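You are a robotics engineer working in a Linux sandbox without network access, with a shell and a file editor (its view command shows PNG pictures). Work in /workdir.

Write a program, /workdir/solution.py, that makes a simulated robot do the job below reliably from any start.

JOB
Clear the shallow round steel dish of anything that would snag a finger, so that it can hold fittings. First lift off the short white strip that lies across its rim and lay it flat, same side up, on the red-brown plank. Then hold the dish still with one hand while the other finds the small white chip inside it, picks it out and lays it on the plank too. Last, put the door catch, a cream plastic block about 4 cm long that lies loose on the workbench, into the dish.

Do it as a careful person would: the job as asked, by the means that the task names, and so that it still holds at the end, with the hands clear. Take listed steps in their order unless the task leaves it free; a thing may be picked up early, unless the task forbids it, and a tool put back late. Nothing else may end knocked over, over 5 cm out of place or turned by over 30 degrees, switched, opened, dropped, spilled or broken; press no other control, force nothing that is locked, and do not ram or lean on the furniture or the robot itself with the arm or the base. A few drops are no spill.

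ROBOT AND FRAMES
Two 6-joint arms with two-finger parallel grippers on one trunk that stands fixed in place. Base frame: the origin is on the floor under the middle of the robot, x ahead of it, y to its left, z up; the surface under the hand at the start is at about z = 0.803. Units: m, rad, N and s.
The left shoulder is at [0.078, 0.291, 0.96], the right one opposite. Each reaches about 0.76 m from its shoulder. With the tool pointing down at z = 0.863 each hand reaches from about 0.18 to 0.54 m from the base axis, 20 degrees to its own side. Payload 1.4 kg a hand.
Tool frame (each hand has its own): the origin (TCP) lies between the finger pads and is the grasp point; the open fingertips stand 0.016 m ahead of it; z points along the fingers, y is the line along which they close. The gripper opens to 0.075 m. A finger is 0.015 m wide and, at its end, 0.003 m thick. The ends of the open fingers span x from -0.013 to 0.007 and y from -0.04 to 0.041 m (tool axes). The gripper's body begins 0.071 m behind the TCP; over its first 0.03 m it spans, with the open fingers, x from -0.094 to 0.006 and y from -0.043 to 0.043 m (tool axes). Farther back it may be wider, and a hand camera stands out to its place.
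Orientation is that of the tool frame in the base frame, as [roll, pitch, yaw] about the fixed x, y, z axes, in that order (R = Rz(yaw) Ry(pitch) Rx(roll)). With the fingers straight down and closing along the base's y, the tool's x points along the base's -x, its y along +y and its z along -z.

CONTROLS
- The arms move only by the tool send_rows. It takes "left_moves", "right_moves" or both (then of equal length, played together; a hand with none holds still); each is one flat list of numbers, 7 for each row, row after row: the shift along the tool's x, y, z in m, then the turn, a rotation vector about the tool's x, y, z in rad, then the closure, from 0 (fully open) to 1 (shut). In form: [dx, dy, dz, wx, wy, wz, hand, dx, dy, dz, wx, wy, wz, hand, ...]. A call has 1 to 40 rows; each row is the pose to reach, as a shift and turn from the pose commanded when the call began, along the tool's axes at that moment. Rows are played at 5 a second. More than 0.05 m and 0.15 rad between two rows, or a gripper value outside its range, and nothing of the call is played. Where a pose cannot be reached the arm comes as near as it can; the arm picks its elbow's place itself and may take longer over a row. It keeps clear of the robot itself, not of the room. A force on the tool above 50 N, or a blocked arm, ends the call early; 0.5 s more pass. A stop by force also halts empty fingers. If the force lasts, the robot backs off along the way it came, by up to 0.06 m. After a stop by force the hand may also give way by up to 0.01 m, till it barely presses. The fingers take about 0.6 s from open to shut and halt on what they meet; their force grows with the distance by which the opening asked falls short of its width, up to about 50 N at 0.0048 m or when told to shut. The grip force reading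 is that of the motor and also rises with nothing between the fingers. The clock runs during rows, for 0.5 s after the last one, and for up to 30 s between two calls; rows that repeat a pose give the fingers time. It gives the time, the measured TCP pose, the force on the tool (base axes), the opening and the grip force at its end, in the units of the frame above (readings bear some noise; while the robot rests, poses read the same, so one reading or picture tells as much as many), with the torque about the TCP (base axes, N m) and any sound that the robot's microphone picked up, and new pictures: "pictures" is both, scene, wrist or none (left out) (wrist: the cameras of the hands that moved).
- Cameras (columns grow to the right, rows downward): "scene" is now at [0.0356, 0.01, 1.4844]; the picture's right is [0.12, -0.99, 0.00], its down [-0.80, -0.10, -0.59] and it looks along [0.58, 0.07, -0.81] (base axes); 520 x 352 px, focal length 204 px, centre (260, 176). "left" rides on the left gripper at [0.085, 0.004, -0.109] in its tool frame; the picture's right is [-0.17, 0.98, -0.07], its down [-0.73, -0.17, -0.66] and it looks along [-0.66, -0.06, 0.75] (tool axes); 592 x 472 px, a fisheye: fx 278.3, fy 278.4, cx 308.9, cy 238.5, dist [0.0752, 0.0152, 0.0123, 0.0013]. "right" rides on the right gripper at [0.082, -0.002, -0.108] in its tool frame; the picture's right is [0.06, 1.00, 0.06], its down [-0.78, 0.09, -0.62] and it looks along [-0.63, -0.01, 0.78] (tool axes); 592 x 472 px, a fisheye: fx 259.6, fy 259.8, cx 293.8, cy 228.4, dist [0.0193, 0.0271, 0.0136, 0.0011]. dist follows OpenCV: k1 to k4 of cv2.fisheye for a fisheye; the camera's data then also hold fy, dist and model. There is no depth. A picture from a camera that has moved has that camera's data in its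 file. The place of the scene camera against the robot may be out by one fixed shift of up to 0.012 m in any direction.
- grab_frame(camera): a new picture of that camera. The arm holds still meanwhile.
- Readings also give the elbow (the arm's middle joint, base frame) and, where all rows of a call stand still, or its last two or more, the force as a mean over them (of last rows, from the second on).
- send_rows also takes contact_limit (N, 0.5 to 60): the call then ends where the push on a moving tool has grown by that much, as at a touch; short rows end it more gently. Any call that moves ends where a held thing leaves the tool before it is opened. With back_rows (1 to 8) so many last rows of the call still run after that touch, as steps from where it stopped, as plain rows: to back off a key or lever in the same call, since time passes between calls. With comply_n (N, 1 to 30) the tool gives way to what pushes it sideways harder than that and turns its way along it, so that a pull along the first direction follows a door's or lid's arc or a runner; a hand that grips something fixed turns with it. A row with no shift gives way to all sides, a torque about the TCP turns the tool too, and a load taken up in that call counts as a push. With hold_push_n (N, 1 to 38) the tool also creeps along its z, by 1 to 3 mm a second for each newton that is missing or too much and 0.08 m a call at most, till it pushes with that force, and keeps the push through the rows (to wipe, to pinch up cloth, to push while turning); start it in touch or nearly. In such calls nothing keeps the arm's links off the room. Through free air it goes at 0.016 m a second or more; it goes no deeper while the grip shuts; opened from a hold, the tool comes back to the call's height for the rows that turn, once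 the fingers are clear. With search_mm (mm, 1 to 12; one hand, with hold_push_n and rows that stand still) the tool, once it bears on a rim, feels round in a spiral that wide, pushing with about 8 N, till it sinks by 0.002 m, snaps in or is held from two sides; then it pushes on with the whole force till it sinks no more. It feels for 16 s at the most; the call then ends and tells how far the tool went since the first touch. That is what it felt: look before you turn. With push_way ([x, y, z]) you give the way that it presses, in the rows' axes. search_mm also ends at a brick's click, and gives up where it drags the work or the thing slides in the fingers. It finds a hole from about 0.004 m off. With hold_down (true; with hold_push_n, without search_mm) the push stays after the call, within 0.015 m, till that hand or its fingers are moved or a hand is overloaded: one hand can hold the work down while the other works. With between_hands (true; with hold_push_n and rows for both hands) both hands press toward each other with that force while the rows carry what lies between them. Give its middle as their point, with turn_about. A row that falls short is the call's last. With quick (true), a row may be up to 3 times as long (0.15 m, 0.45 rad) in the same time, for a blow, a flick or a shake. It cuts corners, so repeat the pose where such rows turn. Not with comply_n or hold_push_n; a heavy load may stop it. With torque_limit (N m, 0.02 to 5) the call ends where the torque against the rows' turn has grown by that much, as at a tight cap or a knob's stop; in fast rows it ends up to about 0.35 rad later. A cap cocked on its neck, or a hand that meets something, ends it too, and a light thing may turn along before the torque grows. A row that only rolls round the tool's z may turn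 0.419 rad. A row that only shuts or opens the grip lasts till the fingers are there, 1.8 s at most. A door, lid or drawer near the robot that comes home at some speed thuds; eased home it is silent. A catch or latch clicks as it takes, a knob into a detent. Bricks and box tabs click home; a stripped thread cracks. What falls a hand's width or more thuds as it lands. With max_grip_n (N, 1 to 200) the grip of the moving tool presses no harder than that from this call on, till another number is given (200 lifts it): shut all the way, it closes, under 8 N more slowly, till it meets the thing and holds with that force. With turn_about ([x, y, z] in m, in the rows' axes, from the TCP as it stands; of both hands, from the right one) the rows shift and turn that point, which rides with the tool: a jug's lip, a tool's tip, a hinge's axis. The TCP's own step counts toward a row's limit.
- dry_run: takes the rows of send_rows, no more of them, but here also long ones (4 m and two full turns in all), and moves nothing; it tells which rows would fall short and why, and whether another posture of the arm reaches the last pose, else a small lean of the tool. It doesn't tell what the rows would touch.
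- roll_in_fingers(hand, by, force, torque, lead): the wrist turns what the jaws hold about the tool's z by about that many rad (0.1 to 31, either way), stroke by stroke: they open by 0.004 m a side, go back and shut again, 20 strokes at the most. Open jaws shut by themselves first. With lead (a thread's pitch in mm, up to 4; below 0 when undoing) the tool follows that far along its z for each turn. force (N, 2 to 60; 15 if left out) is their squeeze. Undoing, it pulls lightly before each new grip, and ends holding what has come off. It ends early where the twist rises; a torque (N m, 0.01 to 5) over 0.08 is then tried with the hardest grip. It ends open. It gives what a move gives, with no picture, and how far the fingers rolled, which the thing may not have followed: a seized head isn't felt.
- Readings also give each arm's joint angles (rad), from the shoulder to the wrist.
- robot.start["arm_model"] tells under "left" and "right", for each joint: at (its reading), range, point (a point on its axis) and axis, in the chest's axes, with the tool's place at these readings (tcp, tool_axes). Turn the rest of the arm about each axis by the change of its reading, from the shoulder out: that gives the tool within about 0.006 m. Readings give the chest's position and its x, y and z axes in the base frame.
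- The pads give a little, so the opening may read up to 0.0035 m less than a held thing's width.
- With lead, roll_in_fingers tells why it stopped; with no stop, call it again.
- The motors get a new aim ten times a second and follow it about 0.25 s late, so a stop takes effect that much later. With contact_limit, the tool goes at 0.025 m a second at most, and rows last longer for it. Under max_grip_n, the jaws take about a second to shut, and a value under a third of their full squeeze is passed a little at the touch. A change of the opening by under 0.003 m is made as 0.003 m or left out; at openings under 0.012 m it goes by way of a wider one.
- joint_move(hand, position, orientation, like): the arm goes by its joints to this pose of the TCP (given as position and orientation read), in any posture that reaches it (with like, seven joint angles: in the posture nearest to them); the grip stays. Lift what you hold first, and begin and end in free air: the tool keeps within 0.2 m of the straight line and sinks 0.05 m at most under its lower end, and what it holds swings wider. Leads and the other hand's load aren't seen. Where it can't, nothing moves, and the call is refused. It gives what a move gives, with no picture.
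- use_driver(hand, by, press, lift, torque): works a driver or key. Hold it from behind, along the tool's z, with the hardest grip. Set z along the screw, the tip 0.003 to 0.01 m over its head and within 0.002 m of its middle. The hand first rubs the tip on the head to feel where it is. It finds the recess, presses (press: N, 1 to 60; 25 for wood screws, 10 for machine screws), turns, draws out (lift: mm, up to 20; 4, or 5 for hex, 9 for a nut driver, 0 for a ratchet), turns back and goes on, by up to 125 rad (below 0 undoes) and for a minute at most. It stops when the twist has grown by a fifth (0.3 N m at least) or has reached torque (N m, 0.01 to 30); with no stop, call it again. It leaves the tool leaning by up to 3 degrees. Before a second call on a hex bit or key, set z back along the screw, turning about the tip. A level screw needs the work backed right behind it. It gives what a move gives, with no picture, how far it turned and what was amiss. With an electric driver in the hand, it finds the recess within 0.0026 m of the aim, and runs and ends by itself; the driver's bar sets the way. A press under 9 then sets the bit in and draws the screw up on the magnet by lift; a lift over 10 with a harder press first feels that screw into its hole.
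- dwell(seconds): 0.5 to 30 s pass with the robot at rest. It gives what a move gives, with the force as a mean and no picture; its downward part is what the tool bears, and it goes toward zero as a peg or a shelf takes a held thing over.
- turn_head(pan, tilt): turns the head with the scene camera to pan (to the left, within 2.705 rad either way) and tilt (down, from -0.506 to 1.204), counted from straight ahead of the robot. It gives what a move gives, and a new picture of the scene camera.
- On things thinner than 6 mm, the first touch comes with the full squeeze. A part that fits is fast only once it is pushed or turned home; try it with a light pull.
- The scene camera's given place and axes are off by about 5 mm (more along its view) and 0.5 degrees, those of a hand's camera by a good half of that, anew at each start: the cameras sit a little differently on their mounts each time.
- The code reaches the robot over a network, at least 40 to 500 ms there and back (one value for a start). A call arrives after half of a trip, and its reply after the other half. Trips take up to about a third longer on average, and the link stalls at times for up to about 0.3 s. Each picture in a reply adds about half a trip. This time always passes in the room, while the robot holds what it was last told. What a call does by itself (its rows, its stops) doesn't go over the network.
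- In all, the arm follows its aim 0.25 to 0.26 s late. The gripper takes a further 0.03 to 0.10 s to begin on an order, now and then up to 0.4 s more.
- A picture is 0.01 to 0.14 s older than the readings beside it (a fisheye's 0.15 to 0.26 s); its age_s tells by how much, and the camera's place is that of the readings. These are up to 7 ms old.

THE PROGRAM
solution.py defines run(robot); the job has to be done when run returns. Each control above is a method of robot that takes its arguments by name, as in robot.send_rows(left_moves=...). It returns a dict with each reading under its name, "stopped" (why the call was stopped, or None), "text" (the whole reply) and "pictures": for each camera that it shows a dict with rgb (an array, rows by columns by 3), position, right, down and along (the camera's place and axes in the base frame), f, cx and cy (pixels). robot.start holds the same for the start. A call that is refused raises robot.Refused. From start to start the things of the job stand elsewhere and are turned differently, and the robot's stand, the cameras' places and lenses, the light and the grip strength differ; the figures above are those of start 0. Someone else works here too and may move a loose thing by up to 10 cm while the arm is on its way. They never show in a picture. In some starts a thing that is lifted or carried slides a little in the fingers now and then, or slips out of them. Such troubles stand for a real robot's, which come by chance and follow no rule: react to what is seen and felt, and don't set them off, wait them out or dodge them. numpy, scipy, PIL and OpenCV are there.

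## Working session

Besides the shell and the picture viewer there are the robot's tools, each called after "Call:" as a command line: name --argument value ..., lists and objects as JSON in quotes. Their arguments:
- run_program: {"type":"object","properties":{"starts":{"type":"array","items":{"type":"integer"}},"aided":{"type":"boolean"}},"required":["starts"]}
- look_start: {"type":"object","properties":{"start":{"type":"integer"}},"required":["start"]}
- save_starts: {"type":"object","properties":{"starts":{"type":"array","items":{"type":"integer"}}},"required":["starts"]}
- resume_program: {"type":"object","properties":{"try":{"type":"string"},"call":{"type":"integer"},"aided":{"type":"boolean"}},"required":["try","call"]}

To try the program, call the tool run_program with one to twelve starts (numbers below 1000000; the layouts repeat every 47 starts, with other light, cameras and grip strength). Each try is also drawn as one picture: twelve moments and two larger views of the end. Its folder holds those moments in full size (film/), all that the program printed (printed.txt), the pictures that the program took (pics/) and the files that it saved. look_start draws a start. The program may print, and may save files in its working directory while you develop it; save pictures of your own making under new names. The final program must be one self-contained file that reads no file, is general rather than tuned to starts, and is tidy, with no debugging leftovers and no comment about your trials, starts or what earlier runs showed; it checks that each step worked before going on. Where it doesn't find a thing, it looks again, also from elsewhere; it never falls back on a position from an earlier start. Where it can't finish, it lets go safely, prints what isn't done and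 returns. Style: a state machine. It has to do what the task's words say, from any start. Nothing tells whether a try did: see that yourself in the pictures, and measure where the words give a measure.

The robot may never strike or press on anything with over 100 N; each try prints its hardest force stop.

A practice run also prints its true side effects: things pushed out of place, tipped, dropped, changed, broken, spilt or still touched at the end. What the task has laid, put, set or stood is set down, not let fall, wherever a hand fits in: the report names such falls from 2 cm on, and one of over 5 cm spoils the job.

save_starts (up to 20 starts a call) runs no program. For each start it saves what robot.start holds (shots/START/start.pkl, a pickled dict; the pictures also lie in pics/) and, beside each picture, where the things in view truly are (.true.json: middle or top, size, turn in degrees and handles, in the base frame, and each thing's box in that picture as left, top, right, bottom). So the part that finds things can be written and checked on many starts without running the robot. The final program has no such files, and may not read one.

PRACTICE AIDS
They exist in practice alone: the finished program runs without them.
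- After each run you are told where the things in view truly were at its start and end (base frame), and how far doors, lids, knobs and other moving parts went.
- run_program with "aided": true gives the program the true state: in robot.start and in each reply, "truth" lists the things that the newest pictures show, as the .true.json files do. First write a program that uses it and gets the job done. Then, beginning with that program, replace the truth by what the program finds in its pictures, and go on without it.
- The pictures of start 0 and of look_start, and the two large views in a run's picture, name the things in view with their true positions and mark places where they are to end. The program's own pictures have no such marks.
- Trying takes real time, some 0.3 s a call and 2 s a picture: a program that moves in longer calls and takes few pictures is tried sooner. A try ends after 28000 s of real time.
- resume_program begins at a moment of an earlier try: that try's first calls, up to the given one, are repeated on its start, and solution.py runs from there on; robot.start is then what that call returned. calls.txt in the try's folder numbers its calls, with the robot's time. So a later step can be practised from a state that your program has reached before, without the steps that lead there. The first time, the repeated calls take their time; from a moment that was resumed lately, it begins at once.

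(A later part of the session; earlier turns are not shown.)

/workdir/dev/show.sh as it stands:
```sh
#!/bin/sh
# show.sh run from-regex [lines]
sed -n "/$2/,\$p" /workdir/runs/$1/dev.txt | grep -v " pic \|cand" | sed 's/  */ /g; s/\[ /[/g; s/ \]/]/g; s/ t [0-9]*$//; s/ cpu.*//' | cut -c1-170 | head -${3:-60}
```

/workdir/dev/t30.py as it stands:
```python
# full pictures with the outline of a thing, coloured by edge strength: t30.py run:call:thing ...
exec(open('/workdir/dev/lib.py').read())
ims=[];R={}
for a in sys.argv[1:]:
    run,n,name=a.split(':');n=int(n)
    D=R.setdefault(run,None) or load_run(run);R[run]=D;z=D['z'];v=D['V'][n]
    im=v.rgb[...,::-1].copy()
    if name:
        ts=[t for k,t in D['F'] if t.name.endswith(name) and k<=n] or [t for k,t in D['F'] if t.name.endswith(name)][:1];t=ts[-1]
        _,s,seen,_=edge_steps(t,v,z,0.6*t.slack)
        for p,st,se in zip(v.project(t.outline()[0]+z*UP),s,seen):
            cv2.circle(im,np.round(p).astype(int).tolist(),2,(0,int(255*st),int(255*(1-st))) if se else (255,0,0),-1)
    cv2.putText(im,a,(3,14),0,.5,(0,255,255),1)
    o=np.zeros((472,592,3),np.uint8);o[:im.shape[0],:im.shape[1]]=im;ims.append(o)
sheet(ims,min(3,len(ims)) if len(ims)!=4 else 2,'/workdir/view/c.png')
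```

```bash
cd /workdir && python dev/sum.py 012; dev/show.sh 012_start5 "== hold_dish" 135
```

```text
012_start2 take-strip[-1 -1 0] t0 w19.0 fall9 hold[0 1 1] t1 take-chip[2 1 -1] t0 w17.3 fall0 take-catch[0 0 0] t0 w18.7 fall0 LOW dish:0.49/0.50/0.79
012_start5 take-strip[1 0 0] t0 w19.0 fall8 hold[3 0 2] t2 take-chip[0 0 0] t2 w hold[0 1 1] t0 hold[-1 2 1] t0 hold[3 0 2] t2 take-chip[0 3 -2] t1 w16.0 fall1 take-catch[-1 1 1] t0 w19.0 fall0 LOW dish:0.42/0.41/0.81 dish:0.35/0.34/0.79
012_start6 take-strip[-1 0 0] t0 w18.9 fall2 hold[2 -2 0] t1 take-chip[1 2 0] t0 w16.8 fall0 take-catch[0 1 0] t0 w19.5 fall0 LOW
012_start11 take-strip[0 0 0] t0 w take-strip[-3 1 1] t0 w19.6 fall5 hold[-1 1 0] t0 take-chip[-1 1 -1] t0 w16.3 fall0 take-catch[0 0 0] t0 w20.7 fall0 LOW strip:0.21/0.93/1.00
012_start12 take-strip[-1 0 0] t0 w19.2 fall9 hold[3 2 1] t1 take-chip[0 1 0] t0 w16.7 fall0 take-catch[1 -1 0] t0 w21.0 fall1 LOW
012_start15 take-strip[-1 0 0] t0 w18.9 fall7 hold[1 0 1] t1 take-chip[-2 1 0] t0 w18.0 fall0 take-catch[0 0 0] t0 w18.6 fall0 LOW
012_start16 take-strip[-1 0 0] t0 w19.8 fall7 hold[6 0 1] t1 take-chip[1 2 0] t0 w16.3 fall0 take-catch[-2 0 1] t2 w21.1 fall0 LOW
012_start17 take-strip[0 0 0] t0 w20.3 fall4 hold[2 -2 1] t1 take-chip[4 1 -1] t0 w16.8 fall0 take-catch[1 0 0] t0 w20.7 fall0 LOW
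== hold_dish chip call 67
 #68 move r to [330. -290.] h 165.4 ang [-0. 15. 0.] err [-0.2 0.8 0.3] [-0.1 0. 0.1] F [2.6, 0.3, 0.9] w 74.9
 #69 move l to [330. 290.] h 165.4 ang [-0. 15. 0.] err [-1. 0.6 -2.9] [-0. 0.5 0.3] F [-0.1, 1.3, -0.2] w 74.9
 #70 move l to [514.7 113.6] h 134.5 ang [48. -0. -30.] err [0.1 1. -2.1] [0.1 0.3 0.3] F [0.5, 1.5, 1.8] w 74.9
 #72 move l to [511.6 48.8] h 103.1 ang [48.2 0. -15.] err [-0.1 0.4 0.4] [-0.4 -0.1 0.1] F [-3.5, 3.1, -0.8] w 74.9
 FOUND dish xy [512.2 27.1] yaw -0.0 size [128.4 128.4 35.6] foot 0.0 slope 0.00 ERR [1.2 -2.9] yaw 4.0
 #74 move l to [493.3 100.4] h 80.1 ang [13. -0. -30.] err [0.1 0.3 -1.7] [0.1 0.1 -0.1] F [-1.9, -0.4, 0.9] w 30.0
 still dish True before 0.99 0.88 after 0.99 0.88 shift [-1. 1.9]
 #76 move l to [493.3 100.4] h 41.8 ang [13. -0. -30.] err [-0.6 0.6 0.5] [0.1 0.2 0.1] F [-0.9, 0.2, 1.9] w 30.0
 #76 settle l to [493.3 100.4] h 41.8 ang [13. -0. -30.] err [-0.6 0.6 0.5] [0.1 0.2 0.1] F [-0.9, 0.2, 1.9] w 30.0
 #79 settle l to [495.7 89.7] h 22.7 ang [13. -0. -30.] err [-0. -0.5 0.8] [0. 0.1 0.] F [-2.8, 0.2, -1.1] w 30.0
 #80 grip l [0.0135] w 12.9 gf 0.1 F [-0.5, -0.2, -1.6] at [495.8 89.2 845.9]
 #81 grip l [0.0085] w 8.0 gf 0.1 F [0.9, 0.1, -0.7] at [495.8 89.2 845.9]
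 #82 grip l [0.005] w 4.9 gf 0.1 F [-0.3, -0.6, -1.4] at [495.8 89.2 845.9]
 TRUTH dish [0.514, 0.03, 0.828] 89.0 tilt 2 [0.808, 0.848] 
 TRUTH chip [0.514, 0.007, 0.816] 91.0 tilt 2 [0.814, 0.818] 
 #83 grip l [0.0015] w 1.9 gf 59.2 F [0.4, -0.5, -0.2] at [495.8 89. 846.1]
== locate chip call 83
 TRUTH chip [0.513, 0.007, 0.816] 91.0 tilt 2 [0.814, 0.818] 
 #84 move r to [518.5 -70.3] h 133.3 ang [-44.7 -0. 30.] err [-1.7 -0. -1.3] [-0.2 0.5 0.] F [-6.0, -1.7, -1.0] w 74.9
 #86 move r to [504.8 -3.6] h 104.0 ang [-65. -0. 15.] err [-0.2 0.2 -1.9] [-0.1 0. 0.] F [-7.2, -4.8, -2.1] w 74.9
 FOUND dish xy [515.4 26.1] yaw 0.0 size [128.5 128.5 35.6] foot 0.0 slope 0.00 ERR [1.4 -3.9] yaw 1.0
 FOUND chip xy [515.7 4.] yaw 2.3 size [17.9 18.1 3.] foot 4.0 slope 0.00 ERR [2.7 -3.] yaw 1.3
== take chip call 87
 #88 move r to [515.4 -2.1] h 59.8 ang [87.3 30. 0.] err [0.9 -0.4 -3.6] [-0. 0.1 0.] F [1.9, 0.9, 1.4] w 34.6
 still dish True before 0.42 0.81 after 0.41 0.81 shift [-0.6 1.1]
!! TROUBLE take Trouble('the dish is no longer held')
== recover chip call 89
 #90 move r to [517.2 -3.2] h 59.9 ang [87.2 30. 0.1] err [-3.5 -2.6 -3.7] [-0.2 0.5 0.1] F [-1.0, -0.6, -1.8] w 34.6
== free_dish chip call 90
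 TRUTH dish [0.513, 0.03, 0.826] 90.0 tilt 0 [0.809, 0.844] 
 TRUTH chip [0.513, 0.007, 0.814] 92.0 tilt 0 [0.813, 0.816] 
 #91 grip l [0.03] w 29.6 gf 0.0 F [-1.3, -0.1, -1.3] at [495.4 88.7 846.5]
 #92 move l to [492.6 101.] h 45.5 ang [13.1 -0.2 -30.3] err [-0.4 -0. -2.4] [0.2 0.4 0.1] F [0.3, -0.5, -3.3] w 29.6
 #93 move l to [492.3 101.] h 68.7 ang [13.4 -0.6 -30.] err [-0.5 0.5 -2.7] [0. 0.1 0.1] F [0.2, -0.6, -3.1] w 29.6
== hold_dish chip call 93
 #94 move r to [330. -290.] h 163.9 ang [-0. 15. 0.] err [0. 0.8 0.3] [-0. 0.2 0.2] F [0.8, 0.5, -0.6] w 74.9
 #95 move l to [524.5 96.2] h 114.8 ang [68.2 -0. -15.] err [-0.5 0.6 -0.8] [0. -0. -0.2] F [-5.6, 2.5, -1.3] w 74.9
 #97 move l to [502.4 37.1] h 103.7 ang [48.2 10. -15.] err [1.1 -1. 0.3] [-0.3 -0.1 -0.] F [-1.5, 1.6, 0.5] w 74.9
 FOUND dish xy [513.2 26.8] yaw -0.0 size [128.4 128.4 35.6] foot 0.0 slope 0.00 ERR [0.2 -3.2] yaw -0.0
 #99 move l to [494.2 100.1] h 80.1 ang [13. -0. -30.] err [0.2 -0.3 -0.3] [0.2 -0.3 0.3] F [-5.4, 0.8, 0.1] w 30.0
 still dish True before 0.99 0.88 after 1.00 0.88 shift [-1. 2.3]
 #101 move l to [494.2 100.1] h 42.1 ang [13. -0. -30.] err [-1.2 1. -2.7] [0.2 0.3 0.1] F [-2.5, -0.4, 0.5] w 30.0
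 #101 settle l to [494.2 100.1] h 42.1 ang [13. -0. -30.] err [-1.2 1. -2.7] [0.2 0.3 0.1] F [-2.5, -0.4, 0.5] w 30.0
 #104 settle l to [496.7 89.4] h 23.0 ang [13. -0. -30.] err [0.3 -0.6 -0.] [-0.1 -0.1 -0.] F [-2.7, 1.3, 0.3] w 30.0
 #105 grip l [0.0135] w 12.9 gf 0.2 F [-1.5, 1.2, 1.3] at [497.1 88.6 846.]
 #106 grip l [0.0085] w 8.0 gf 0.1 F [-4.1, 1.9, 0.3] at [495.8 88.8 844.4]
 TRUTH dish [0.513, 0.031, 0.826] 90.0 tilt 0 [0.809, 0.844] 
 #107 grip l [0.005] w 4.2 gf 0.1 F [-3.8, 1.9, -0.2] at [495.7 88.8 844.3]
 TRUTH dish [0.513, 0.031, 0.827] 90.0 tilt 0 [0.809, 0.844] 
 TRUTH chip [0.513, 0.008, 0.815] 92.0 tilt 0 [0.813, 0.816] 
 #108 grip l [0.0015] w 1.5 gf 58.9 F [-4.6, 0.5, -0.4] at [495.8 88.8 844.3]
!! TROUBLE hold_dish Trouble("the dish's wall is not in the fingers")
== recover chip call 108
== free_dish chip call 108
 TRUTH dish [0.513, 0.031, 0.826] 90.0 tilt 0 [0.809, 0.844] 
 TRUTH chip [0.513, 0.008, 0.814] 92.0 tilt 0 [0.813, 0.816] 
 #109 grip l [0.03] w 29.6 gf 0.1 F [-4.6, 1.5, -0.1] at [495.7 88.9 844.4]
 #110 move l to [493. 101.] h 42.9 ang [13.1 -0.3 -29.8] err [0.1 -0.2 -2.6] [0.2 0.5 -0.] F [0.1, 0.0, -2.4] w 29.6
 #111 move l to [493.1 100.8] h 68.6 ang [13.3 -0.8 -29.5] err [0.5 0. -2.6] [-0. 0. -0.] F [0.9, -0.6, -1.5] w 29.6
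== hold_dish chip call 111
 #112 move r to [330. -290.] h 163.5 ang [-0. 15. 0.] err [0.5 -0.7 0.3] [0. -0.1 -0.1] F [3.3, 0.9, 1.7] w 74.9
 #113 move l to [512.4 47.6] h 103.4 ang [48.1 -0. -15.] err [-0.4 0.3 -2.1] [-0.1 0.1 0.1] F [-5.7, 2.4, -1.8] w 74.9
 #115 move l to [553.5 97.] h 108.8 ang [28.2 -0. -30.] err [-0.2 0.5 -0.6] [0.2 0.3 0.2] F [-7.6, 0.9, -1.1] w 74.9
 FOUND dish xy [513. 28.4] yaw 0.0 size [128.3 128.3 35.5] foot 0.0 slope 0.00 ERR [0. -2.6] yaw 0.0
 #117 move l to [494. 101.7] h 80.1 ang [13. -0. -30.] err [0.5 1. -2.2] [0.4 0.1 0.2] F [6.1, -0.4, 0.7] w 29.3
 still dish True before 1.00 0.90 after 1.00 0.85 shift [-0.7 1.5]
 #119 move l to [494. 101.7] h 42.3 ang [13. -0. -30.] err [-1.1 0.4 -1.5] [0.1 0.3 0.] F [0.5, 0.2, 1.8] w 29.3
 #119 settle l to [494. 101.7] h 42.3 ang [13. -0. -30.] err [-1.1 0.4 -1.5] [0.1 0.3 0.] F [0.5, 0.2, 1.8] w 29.3
 #122 settle l to [496.5 91.] h 23.3 ang [13. -0. -30.] err [-0.1 -0.8 -0.8] [0.1 0.2 -0.1] F [4.7, -0.2, -0.8] w 29.3
 #123 grip l [0.0135] w 13.3 gf 0.0 F [2.9, -0.5, -1.3] at [494.9 90.5 844.6]
 #124 grip l [0.0085] w 8.4 gf 0.1 F [0.6, 0.1, -1.7] at [494.6 90.6 844.4]
 TRUTH dish [0.512, 0.033, 0.826] 90.0 tilt 0 [0.809, 0.844] 
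 TRUTH chip [0.513, 0.009, 0.814] 93.0 tilt 0 [0.813, 0.816] 
 #125 grip l [0.005] w 4.6 gf 0.0 F [1.0, 0.2, -0.2] at [494.6 90.6 844.4]
 TRUTH dish [0.512, 0.033, 0.827] 90.0 tilt 0 [0.809, 0.844] 
 #126 NOTE stopped in row 3 (left hand): the held thing left the tool; the commanded pose is now the measured one ['stopped in row 3 (left hand): the held thing left the 
!! TROUBLE hold_dish Trouble('stopped in row 3 (left hand): the held thing left the tool; the commanded pose is now the measured one')
== recover chip call 126
== free_dish chip call 126
 TRUTH dish [0.509, 0.028, 0.826] 86.0 tilt 0 [0.809, 0.844] 
 TRUTH chip [0.508, 0.005, 0.814] 88.0 tilt 0 [0.813, 0.816] 
 #127 grip l [0.03] w 29.6 gf 0.0 F [0.2, 0.5, 0.7] at [494.5 90.3 844.4]
 #128 move l to [491.9 102.5] h 43.0 ang [13.1 -0.5 -29.9] err [0.4 -0.5 -2.3] [0.2 0.2 0.1] F [2.1, -1.4, -1.7] w 29.6
 #129 move l to [492.3 102.1] h 68.7 ang [13.3 -0.7 -29.7] err [-0.5 0.7 -1.4] [0.1 0. 0.1] F [-0.2, 0.2, -1.9] w 29.6
== hold_dish chip call 129
 #130 move r to [330. -290.] h 163.5 ang [-0. 15. 0.] err [0.2 -0.1 0.6] [0. -0. 0.] F [0.4, 0.6, 0.2] w 74.9
 #131 move l to [512.1 49.3] h 103.4 ang [48.3 -0. -15.] err [-0.5 -0.5 -0.9] [-0.1 -0.1 -0.1] F [-4.6, 3.4, -2.0] w 74.9
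 #133 move l to [550. 93.4] h 108.7 ang [27.7 -0. -30.] err [0.4 -0.9 0.5] [0.4 -0.1 -0.2] F [0.6, -0.5, 1.3] w 74.9
 FOUND dish xy [508.9 25.3] yaw -0.0 size [128.3 128.3 35.5] foot 0.0 slope 0.00 ERR [-0.1 -2.7] yaw 4.0
 #135 move l to [489.9 98.5] h 80.1 ang [13. -0. -30.] err [-1.6 1.2 -0.8] [0.5 0.2 -0.1] F [-1.5, 0.0, -1.5] w 30.0
 still dish True before 0.99 0.90 after 1.00 0.90 shift [-0.7 1.6]
 #137 move l to [489.9 98.5] h 42.2 ang [13. -0. -30.] err [-1.1 -0.3 0.1] [0.2 -0.1 0.1] F [-0.1, 0.5, 1.0] w 30.0
 #137 settle l to [489.9 98.5] h 42.2 ang [13. -0. -30.] err [-1.1 -0.3 0.1] [0.2 -0.1 0.1] F [-0.1, 0.5, 1.0] w 30.0
 #139 settle l to [492.4 87.8] h 23.1 ang [13. -0. -30.] err [1.1 0.4 1.5] [0. 0.1 0.2] F [-1.5, 0.3, -0.5] w 30.0
 #140 grip l [0.0135] w 12.9 gf 0.1 F [-0.8, 0.3, -0.3] at [493.9 88. 847.8]
 #141 grip l [0.0085] w 8.0 gf 0.0 F [3.5, 0.3, -0.6] at [494.6 87.4 848.]
 #142 grip l [0.005] w 4.9 gf 0.1 F [-0.3, -0.2, -1.2] at [494.4 87.4 848.]
 TRUTH dish [0.512, 0.028, 0.828] 89.0 tilt 2 [0.807, 0.849] 
 TRUTH chip [0.512, 0.004, 0.816] 98.0 tilt 2 [0.814, 0.818] 
 #143 grip l [0.0015] w 2.7 gf 6.5 F [-0.8, -0.6, -0.3] at [494.9 87.3 848.5]
== locate chip call 143
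 #144 move r to [515.4 -72.1] h 132.7 ang [-44.6 -0. 30.] err [-1. 2.8 1.1] [0.1 0.1 0.7] F [-2.5, -0.7, 1.4] w 74.9
 #146 move r to [502.2 -6.2] h 103.5 ang [-65.1 -0. 15.] err [-1.2 2.5 -1.3] [-0.1 0.4 0.3] F [-6.3, -2.8, -2.1] w 74.9
 FOUND dish xy [513. 23.6] yaw -0.0 size [128.2 128.2 35.5] foot 0.0 slope 0.00 ERR [1. -4.4] yaw 1.0
 FOUND chip xy [513.5 1.3] yaw 8.7 size [17.9 18.1 3.] foot 4.0 slope 0.00 ERR [1.5 -2.7] yaw 0.7
== take chip call 147
 #148 move r to [513.9 -5.4] h 59.8 ang [93.7 33. 0.] err [-3.2 3. -2.6] [-0.2 0.3 0.2] F [-6.4, -1.8, -0.8] w 34.6
 still dish True before 0.35 0.79 after 0.34 0.79 shift [-0.5 1.5]
 #150 move r to [513.9 -5.4] h 16.8 ang [93.7 33. 0.] err [-0.1 1.6 3.2] [0.3 0.1 0.3] F [4.4, 2.4, -0.2] w 34.6
 #153 settle r to [513.9 -5.4] h 16.8 ang [93.7 33. 0.] err [0.2 -0.3 0.9] [-0.1 -0.2 0.3] F [6.6, 2.4, 0.0] w 34.6
 TRUTH dish [0.512, 0.028, 0.827] 89.0 tilt 2 [0.808, 0.847] 
 TRUTH chip [0.512, 0.004, 0.815] 98.0 tilt 2 [0.814, 0.817] 
 TRUTH dish [0.513, 0.028, 0.827] 89.0 tilt 0 [0.809, 0.845] 
 TRUTH chip [0.513, 0.005, 0.814] 98.0 tilt 0 [0.813, 0.816] 
 TRUTH dish [0.513, 0.029, 0.826] 89.0 tilt 0 [0.809, 0.844] 
 TRUTH chip [0.513, 0.006, 0.814] 98.0 tilt 0 [0.813, 0.816] 
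 #158 touch r to [513.9 -5.4] h 3.8 ang [93.7 33. 0.] err [-1. 0.5 -2.] [0.2 0.1 0.2] F [-1.3, -2.4, 3.9] w 35.0
 TRUTH dish [0.514, 0.029, 0.826] 90.0 tilt 0 [0.809, 0.844] 
 TRUTH chip [0.512, 0.007, 0.814] 94.0 tilt 1 [0.813, 0.816] 
 #159 grip r [0.0, 25.0] w 16.0 gf 23.0 F [1.0, 0.4, 3.2] at [513.6 -4.5 828.6]
== carry chip call 159
 TRUTH chip [0.511, 0.01, 0.858] 94.0 tilt 2 [0.857, 0.86] 
 #160 move r to [513.6 -4.3] h 51.8 ang [93.8 33. 0.] err [-2.8 4.3 -3.] [0. 0.6 0.3] F [-6.4, -3.0, -1.0] w 16.0
 TRUTH chip [0.509, 0.005, 0.852] 94.0 tilt 3 [0.85, 0.854] 
 TRUTH chip [0.515, 0.007, 0.868] 94.0 tilt 0 [0.866, 0.869] 
 #162 settle r to [513.6 -4.3] h 51.8 ang [93.8 33. 0.] err [1.5 0.9 5.6] [0.5 -0.7 0.2] F [-0.1, 0.7, -0.8] w 16.0
 TRUTH chip [0.379, -0.105, 0.861] 70.0 tilt 1 [0.86, 0.863] 
 #163 move r to [379.5 -119.6] h 51.8 ang [69.5 33. 0.] err [-1.4 2.2 -0.5] [0.2 0.3 0.6] F [3.3, 2.1, -0.2] w 16.0
 still plank True before 1.00 0.38 after 1.00 0.38 shift [-9.5 -0.3]
== set_down chip call 164
 TRUTH chip [0.378, -0.107, 0.836] 70.0 tilt 1 [0.835, 0.838] 
 #165 move r to [379.5 -119.6] h 27.5 ang [69.5 33. 0.] err [-2.6 0.3 -1.1] [-0.1 0.5 0.1] F [-0.9, 0.6, 2.8] w 16.0
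 TRUTH chip [0.38, -0.108, 0.832] 69.0 tilt 1 [0.83, 0.833] 
 TRUTH chip [0.381, -0.108, 0.829] 69.0 tilt 1 [0.827, 0.831] 
```

```bash
cd /workdir && dev/show.sh 012_start11 "== locate" 32; dev/show.sh 012_start12 "== carry" 30
```

```text
== locate strip call 37
 #38 move r to [330. -290.] h 180.6 ang [-0. 15. 0.] err [-0.4 0.1 -0.3] [-0.1 0.2 -0.3] F [-1.1, -1.1, -1.3] w 75.0
 #39 move r to [493.6 -45.5] h 132.8 ang [-40.2 -0. 30.] err [-0.3 -0.1 -1.5] [-0. 0.2 -0.2] F [-0.9, -0.8, 0.6] w 75.0
 #41 move r to [475.3 21.6] h 102.8 ang [-60.3 0. 15.] err [0.5 -0.1 -1.3] [-0. 0.2 -0.2] F [-6.2, -3.1, -0.9] w 75.0
 FOUND dish xy [484.8 44.4] yaw -0.0 size [134.4 134.4 37.2] foot 0.0 slope 0.00 ERR [-9.2 0.4] yaw -2.0
 FOUND strip xy [485.1 44.4] yaw 91.8 size [178.8 20.5 6.] foot 37.2 slope 0.00 ERR [-8.9 0.4] yaw -0.2
== take strip call 42
 #43 move r to [485.6 28.6] h 59.8 ang [91.8 24. 0.] err [1.8 -2.7 1.4] [-0.1 0. -0.6] F [-0.3, -0.8, 0.3] w 39.9
 still strip False before 0.21 1.00 after 0.93 1.00 shift [6.1 -1.4]
!! TROUBLE take Trouble('the strip is no longer where it was')
== recover strip call 44
== locate strip call 44
 #45 move r to [456.2 44.6] h 102.0 ang [119.7 -0. -15.] err [0.7 -0.3 -2.3] [-0.1 0.3 0.1] F [5.1, 5.6, 1.2] w 75.0
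 #47 move r to [424. 101.9] h 104.8 ang [99.6 -0. -30.] err [-1.3 -0.9 -1.3] [-0.1 0.4 -0.2] F [-2.3, -5.8, -1.2] w 75.0
 FOUND dish xy [485.3 43.8] yaw -0.0 size [134.2 134.2 37.2] foot 0.0 slope 0.00 ERR [-8.7 -0.2] yaw -2.0
 FOUND strip xy [486. 44.2] yaw 91.7 size [178.9 20.3 6.] foot 37.2 slope 0.00 ERR [-8. 0.2] yaw -0.3
== take strip call 48
 #49 move r to [486.5 28.3] h 59.8 ang [91.7 24. 0.] err [-0.1 -0.5 -2.1] [-0.3 -0.1 0.2] F [-5.5, -3.7, -2.0] w 39.9
 still strip True before 0.93 1.00 after 0.93 1.00 shift [2.9 -0.5]
 #51 move r to [486.5 28.3] h 53.0 ang [91.7 24. 0.] err [-1. -0.7 0.1] [-0.3 0.3 -0.3] F [-4.9, -1.9, -1.9] w 39.9
 #55 settle r to [486.5 28.3] h 53.0 ang [91.7 24. 0.] err [0.6 0.5 1.6] [0.1 -0.1 0.] F [6.5, 4.3, 0.1] w 39.9
 #61 settle r to [486.5 28.3] h 33.5 ang [91.7 24. 0.] err [-0.1 -0.3 0.3] [-0. -0.2 0.1] F [-5.5, -3.9, 0.0] w 39.9
 TRUTH strip [0.491, 0.045, 0.83] 92.0 tilt 0 [0.826, 0.833] 
 #62 grip r [0.0, 25.0] w 19.6 gf 21.1 F [-5.5, -4.1, 0.2] at [487.2 27.6 840.4]
== carry strip call 62
 TRUTH strip [0.491, 0.044, 0.849] 92.0 tilt 0 [0.846, 0.852] 
 #63 move r to [487.2 27.6] h 51.8 ang [91.7 24. 0.] err [0.8 -0.3 0.3] [0.1 -0.2 -0.1] F [1.9, 2.3, -1.0] w 19.6
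 #63 settle r to [487.2 27.6] h 51.8 ang [91.7 24. 0.] err [0.8 -0.3 0.3] [0.1 -0.2 -0.1] F [1.9, 2.3, -1.0] w 19.6
 TRUTH strip [0.465, -0.245, 0.845] 63.0 tilt 0 [0.842, 0.848] 
 #64 move r to [449.6 -262.6] h 51.8 ang [62.3 24. 0.] err [-1.5 0.8 -1.6] [0. 0.1 0.4] F [4.9, 0.1, -0.6] w 19.6
 still plank True before 0.69 0.85 after 0.85 0.85 shift [4.5 -2.1]
== set_down strip call 65
== carry strip call 49
 TRUTH strip [0.484, -0.064, 0.863] 84.0 tilt 0 [0.86, 0.866] 
 #50 move r to [493. -61.7] h 51.8 ang [84.5 15. 0.] err [-1.2 0. -4.1] [-0.1 0.4 -0.] F [-0.3, -0.6, -2.9] w 19.2
 #50 settle r to [493. -61.7] h 51.8 ang [84.5 15. 0.] err [-1.2 0. -4.1] [-0.1 0.4 -0.] F [-0.3, -0.6, -2.9] w 19.2
 TRUTH strip [0.386, -0.267, 0.866] 0.0 tilt 0 [0.863, 0.869] 
 #51 move r to [393. -266.1] h 51.8 ang [0.1 15. 0.] err [0.7 0.3 -0.8] [0.1 0.1 0.] F [4.0, 1.1, 0.3] w 19.2
 still plank True before 1.00 0.65 after 1.00 0.65 shift [0.4 0.3]
== set_down strip call 52
 TRUTH strip [0.385, -0.268, 0.841] 0.0 tilt 0 [0.838, 0.844] 
 #53 move r to [393. -266.1] h 27.5 ang [0.1 15. 0.] err [-0.9 -0.4 -1.1] [-0.2 0.3 -0.2] F [-1.6, 0.3, 1.7] w 19.2
 TRUTH strip [0.385, -0.268, 0.836] 0.0 tilt 0 [0.833, 0.839] 
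 TRUTH strip [0.385, -0.268, 0.834] 0.0 tilt 0 [0.83, 0.837] 
 #56 touch r to [393. -266.1] h 17.5 ang [0.1 15. 0.] err [-1.3 -0.3 1.6] [-0. 0. 0.] F [-2.2, 0.5, 3.6] w 19.2
 TRUTH strip [0.385, -0.266, 0.825] 0.0 tilt 0 [0.823, 0.828] 
 TRUTH plank [0.386, -0.263, 0.814] 179.0 tilt 0 [0.805, 0.823] 
 #57 grip r [0.0312] w 31.1 gf 0.0 F [-2.0, 0.2, 3.0] at [392. -266.9 837.]
 #58 move r to [392. -266.9] h 59.9 ang [0.1 15.1 -0.2] err [-0.3 -0.1 -2.] [0. 0.3 -0.1] F [-0.3, 1.1, -1.4] w 31.2
== locate strip call 58
 still plank True before 1.00 0.68 after 1.00 0.68 shift [0.1 4.4]
 #60 move r to [392.9 -260.5] h 127.1 ang [5.5 -0. 0.] err [-0.6 0.6 -1.5] [0. 0.3 0.3] F [-3.9, -1.0, -1.6] w 75.0
 #62 move r to [434.5 -310.9] h 140.6 ang [-54.3 -0. 0.] err [-0.2 -0.2 -1.9] [-0.1 0.6 0.1] F [-5.9, 1.3, -1.3] w 75.0
 FOUND strip xy [394.6 -264.8] yaw 0.2 size [175.6 20.3 6.] foot 17.7 slope 0.00 ERR [9.6 1.2] yaw 0.2
== hold_dish chip call 63
 #64 move r to [330. -290.] h 172.0 ang [-0. 15. 0.] err [0.1 -0. -0.3] [-0.1 -0.1 -0.3] F [2.1, -0.7, 2.2] w 75.0
 #65 move l to [330. 290.] h 172.0 ang [-0. 15. 0.] err [0.7 0.5 -0.8] [-0. 0.2 0.3] F [-2.4, 1.1, -1.5] w 75.0
 #66 move l to [502.4 30.9] h 138.3 ang [39.8 -0. -30.] err [0. 1.5 -0.3] [0.1 0.2 0.] F [-4.1, 2.1, -0.7] w 75.0
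 #68 move l to [481.2 -36.5] h 109.2 ang [59.8 -0. -15.] err [-0.3 0.8 -0.] [-0. -0. -0.1] F [-5.6, 4.7, -2.2] w 75.0
 FOUND dish xy [492.7 -60.2] yaw 0.0 size [132.1 132.1 36.6] foot 0.0 slope 0.00 ERR [7.7 3.8] yaw 6.0
 #70 move l to [473.3 14.9] h 80.1 ang [13. -0. -30.] err [-1. 0.1 -2.2] [0.1 0.4 0.] F [-5.3, 1.2, 0.1] w 29.4
 still dish True before 1.00 0.90 after 1.00 0.90 shift [-0.9 1.9]
```

```bash
cd /workdir && grep " pic " runs/012_start11/dev.txt | sed -n 8,24p | cut -c1-120; grep -h "grip l \[0.0015\]" runs/0{09,10,11,12}*/dev.txt | awk '{printf "%s/%s  ", $6,$8}'; echo; grep -h "grip . \[0.0, 25" runs/0{09,10,11,12}*/dev.txt | awk '$7<5{printf "%s/%s  ", $7,$9}'; echo; grep " pic [lr]" runs/01[012]*/dev.txt | python -c "
import sys,re
for l in sys.stdin:
    p=eval(l[l.index('play')+5:]);t=int(l.split('ties')[1].split()[0]);n=int(l.split('#')[1].split()[0])
    if n>15 and (max(map(abs,p))>.25 or t<20): print(l.strip()[5:].replace('/dev.txt:  ',''))
"; timeout 100 python dev/t30.py 012_start11:44:strip 012_start11:50:strip 012_start5:149:dish 012_start5:89:dish
```

```text
   #24 pic right ties 145 bench 788.6 play [-0.0, 0.0, 0.0, 0.01, -0.0, -0.0]
   #26 pic right ties 254 bench 789.2 play [0.0, 0.03, 0.0, -0.02, -0.01, -0.01]
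   #28 pic right ties 214 bench 789.0 play [0.0, 0.0, 0.0, 0.01, -0.0, -0.03]
   #30 pic right ties 223 bench 789.4 play [0.0, 0.01, 0.0, -0.02, -0.01, 0.0]
   #32 pic right ties 230 bench 789.8 play [-0.02, -0.0, 0.0, 0.05, 0.01, -0.02]
   #34 pic right ties 233 bench 791.0 play [-0.01, -0.06, -0.0, 0.05, 0.03, -0.02]
   #37 pic scene ties 0 bench 791.1 
   #40 pic right ties 263 bench 790.7 play [-0.06, -0.05, -0.0, -0.01, 0.04, -0.08]
   #42 pic right ties 261 bench 790.5 play [-0.04, -0.06, -0.0, 0.01, 0.04, -0.07]
   #44 pic right ties 9 bench 790.1 play [0.17, 0.02, 0.0, 0.06, -0.09, 0.0]
   #46 pic right ties 232 bench 790.1 play [-0.01, -0.02, -0.0, -0.03, 0.02, 0.01]
   #48 pic right ties 211 bench 789.8 play [0.0, 0.04, -0.0, -0.15, 0.03, -0.04]
   #50 pic right ties 187 bench 789.0 play [0.07, -0.06, 0.01, 0.45, -0.04, 0.04]
   #65 pic scene ties 0 bench 789.0 
   #72 pic scene ties 0 bench 789.0 
   #74 pic right ties 292 bench 789.4 play [-0.02, 0.02, -0.0, -0.12, -0.06, 0.04]
   #76 pic right ties 267 bench 789.7 play [-0.02, -0.05, -0.01, -0.15, 0.03, 0.01]
3.3/52.7  3.6/23.8  3.2/19.5  2.7/9.1  3.6/21.3  3.0/11.9  2.7/8.9  3.2/8.1  2.7/6.7  3.1/14.9  3.9/23.9  2.7/8.8  3.2/12.2  2.6/12.3  2.7/8.6  2.9/14.5  2.7/9.1  2.7/10.2  2.7/11.3  2.4/12.2  1.9/59.2  1.5/58.9  2.7/6.5  2.7/9.1  
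0.0/0.1  0.0/17.3  0.0/29.6  
010_start22 #50 pic right ties 8 bench 787.7 play [-0.13, 0.09, 0.01, 0.07, 0.05, 0.01]
011_start4 #145 pic left ties 0 bench 798.5 play [0.0, 0.0, 0.0, 0.0, 0.0, 0.0]
011_start6 #19 pic left ties 181 bench 811.8 play [-0.0, -0.01, 0.01, 0.29, -0.08, 0.11]
011_start6 #164 pic left ties 0 bench 807.9 play [0.0, 0.0, 0.0, 0.0, 0.0, 0.0]
011_start6 #178 pic left ties 153 bench 807.2 play [-0.01, 0.14, 0.03, 0.55, -0.08, -0.07]
011_start6 #198 pic left ties 92 bench 807.3 play [-0.07, 0.13, 0.02, 0.29, 0.14, -0.17]
011_start6 #208 pic left ties 134 bench 807.1 play [0.06, 0.2, 0.03, 0.5, 0.05, -0.25]
011_start6 #218 pic left ties 153 bench 807.1 play [0.06, 0.19, 0.03, 0.62, 0.05, -0.13]
011_start6 #238 pic left ties 177 bench 807.1 play [0.07, 0.17, 0.03, 0.54, 0.03, -0.08]
011_start6 #248 pic left ties 186 bench 807.1 play [0.05, 0.16, 0.03, 0.5, -0.01, -0.13]
012_start11 #44 pic right ties 9 bench 790.1 play [0.17, 0.02, 0.0, 0.06, -0.09, 0.0]
012_start11 #50 pic right ties 187 bench 789.0 play [0.07, -0.06, 0.01, 0.45, -0.04, 0.04]
012_start11 #97 pic right ties 176 bench 790.0 play [0.08, 0.01, 0.02, 0.48, -0.05, 0.01]
012_start12 #34 pic right ties 202 bench 801.0 play [-0.28, 0.21, 0.01, -0.25, 0.11, -0.01]
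012_start17 #123 pic right ties 7 bench 800.6 play [-0.0, 0.0, 0.0, 0.01, 0.0, 0.0]
012_start5 #89 pic right ties 149 bench 807.8 play [-0.4, 0.1, 0.0, -0.15, 0.03, 0.05]
012_start5 #149 pic right ties 141 bench 808.5 play [-0.33, 0.08, 0.0, -0.03, 0.03, 0.06]
012_start5 #202 pic left ties 160 bench 808.2 play [0.35, 0.07, 0.02, 0.35, -0.18, 0.07]
012_start6 #19 pic left ties 220 bench 810.8 play [-0.0, -0.0, 0.01, 0.28, -0.11, 0.12]
```

View /workdir/view/c.png

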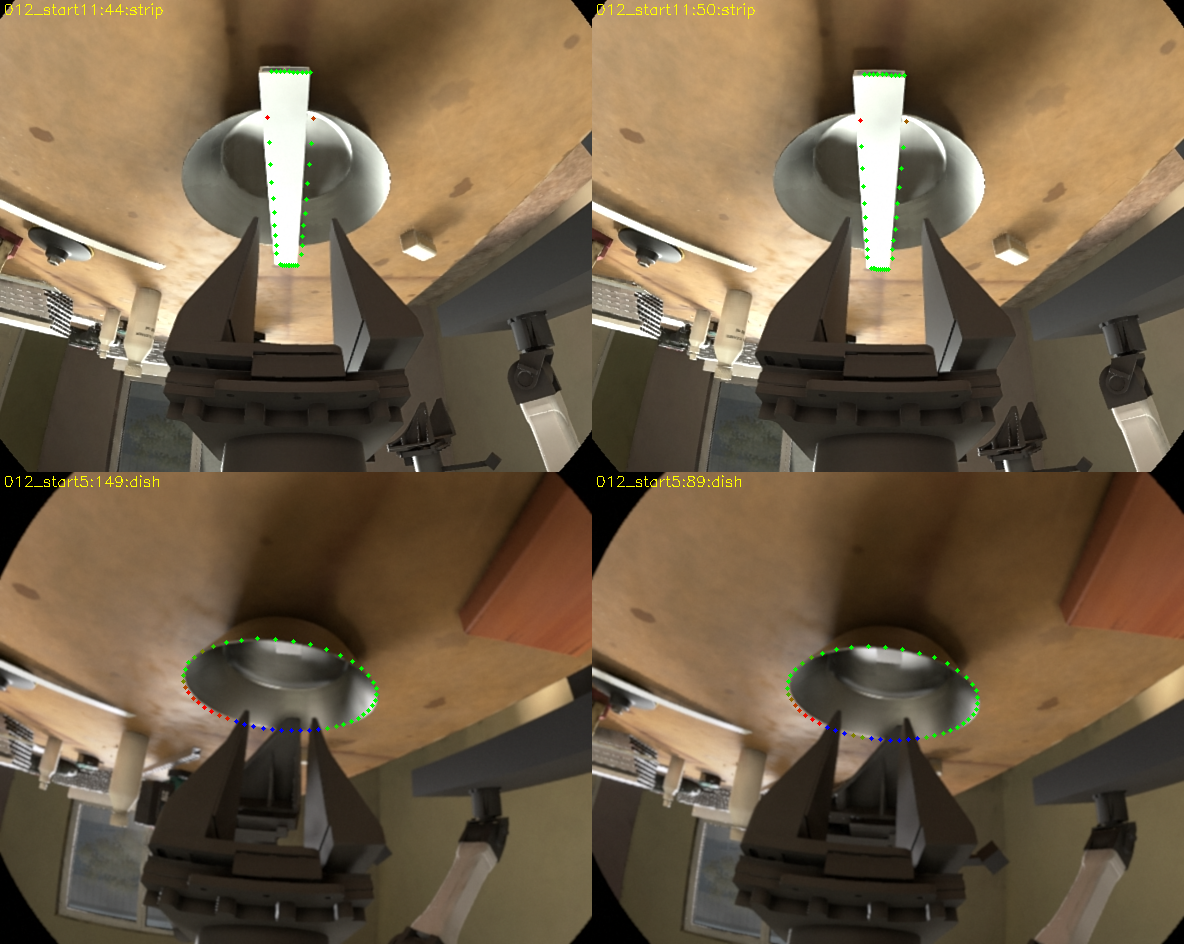

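```bash
cd /workdir && wc -l parts/*.py dev/hooks.py && cat dev/build.sh && cat dev/ed.py
```

```text
  327 parts/10_geometry.py
  268 parts/20_calibration.py
  286 parts/30_things.py
  300 parts/40_motion.py
  160 parts/50_planning.py
  132 parts/60_finding.py
  239 parts/70_job.py
   86 dev/hooks.py
 1798 total
#!/bin/sh
# build.sh [final] : writes solution.py (with the development hooks unless "final")
cd /workdir
if [ "$1" = final ]; then cat parts/*.py > solution.py; else cat parts/*.py dev/hooks.py $@ > solution.py; fi
python -c "import ast;ast.parse(open('solution.py').read())" && wc -l solution.py
def sub(p,pairs):
    s=open(p).read()
    for a,b in pairs:
        assert s.count(a)==1,(p,a,s.count(a))
        s=s.replace(a,b)
    open(p,'w').write(s)
def between(p,a,b,new):
    s=open(p).read();i=s.index(a);j=s.index(b,i);open(p,'w').write(s[:i]+new+s[j:])
G,C,T,M,P,F,J=['/workdir/parts/'+n+'.py' for n in '10_geometry 20_calibration 30_things 40_motion 50_planning 60_finding 70_job'.split()]
```

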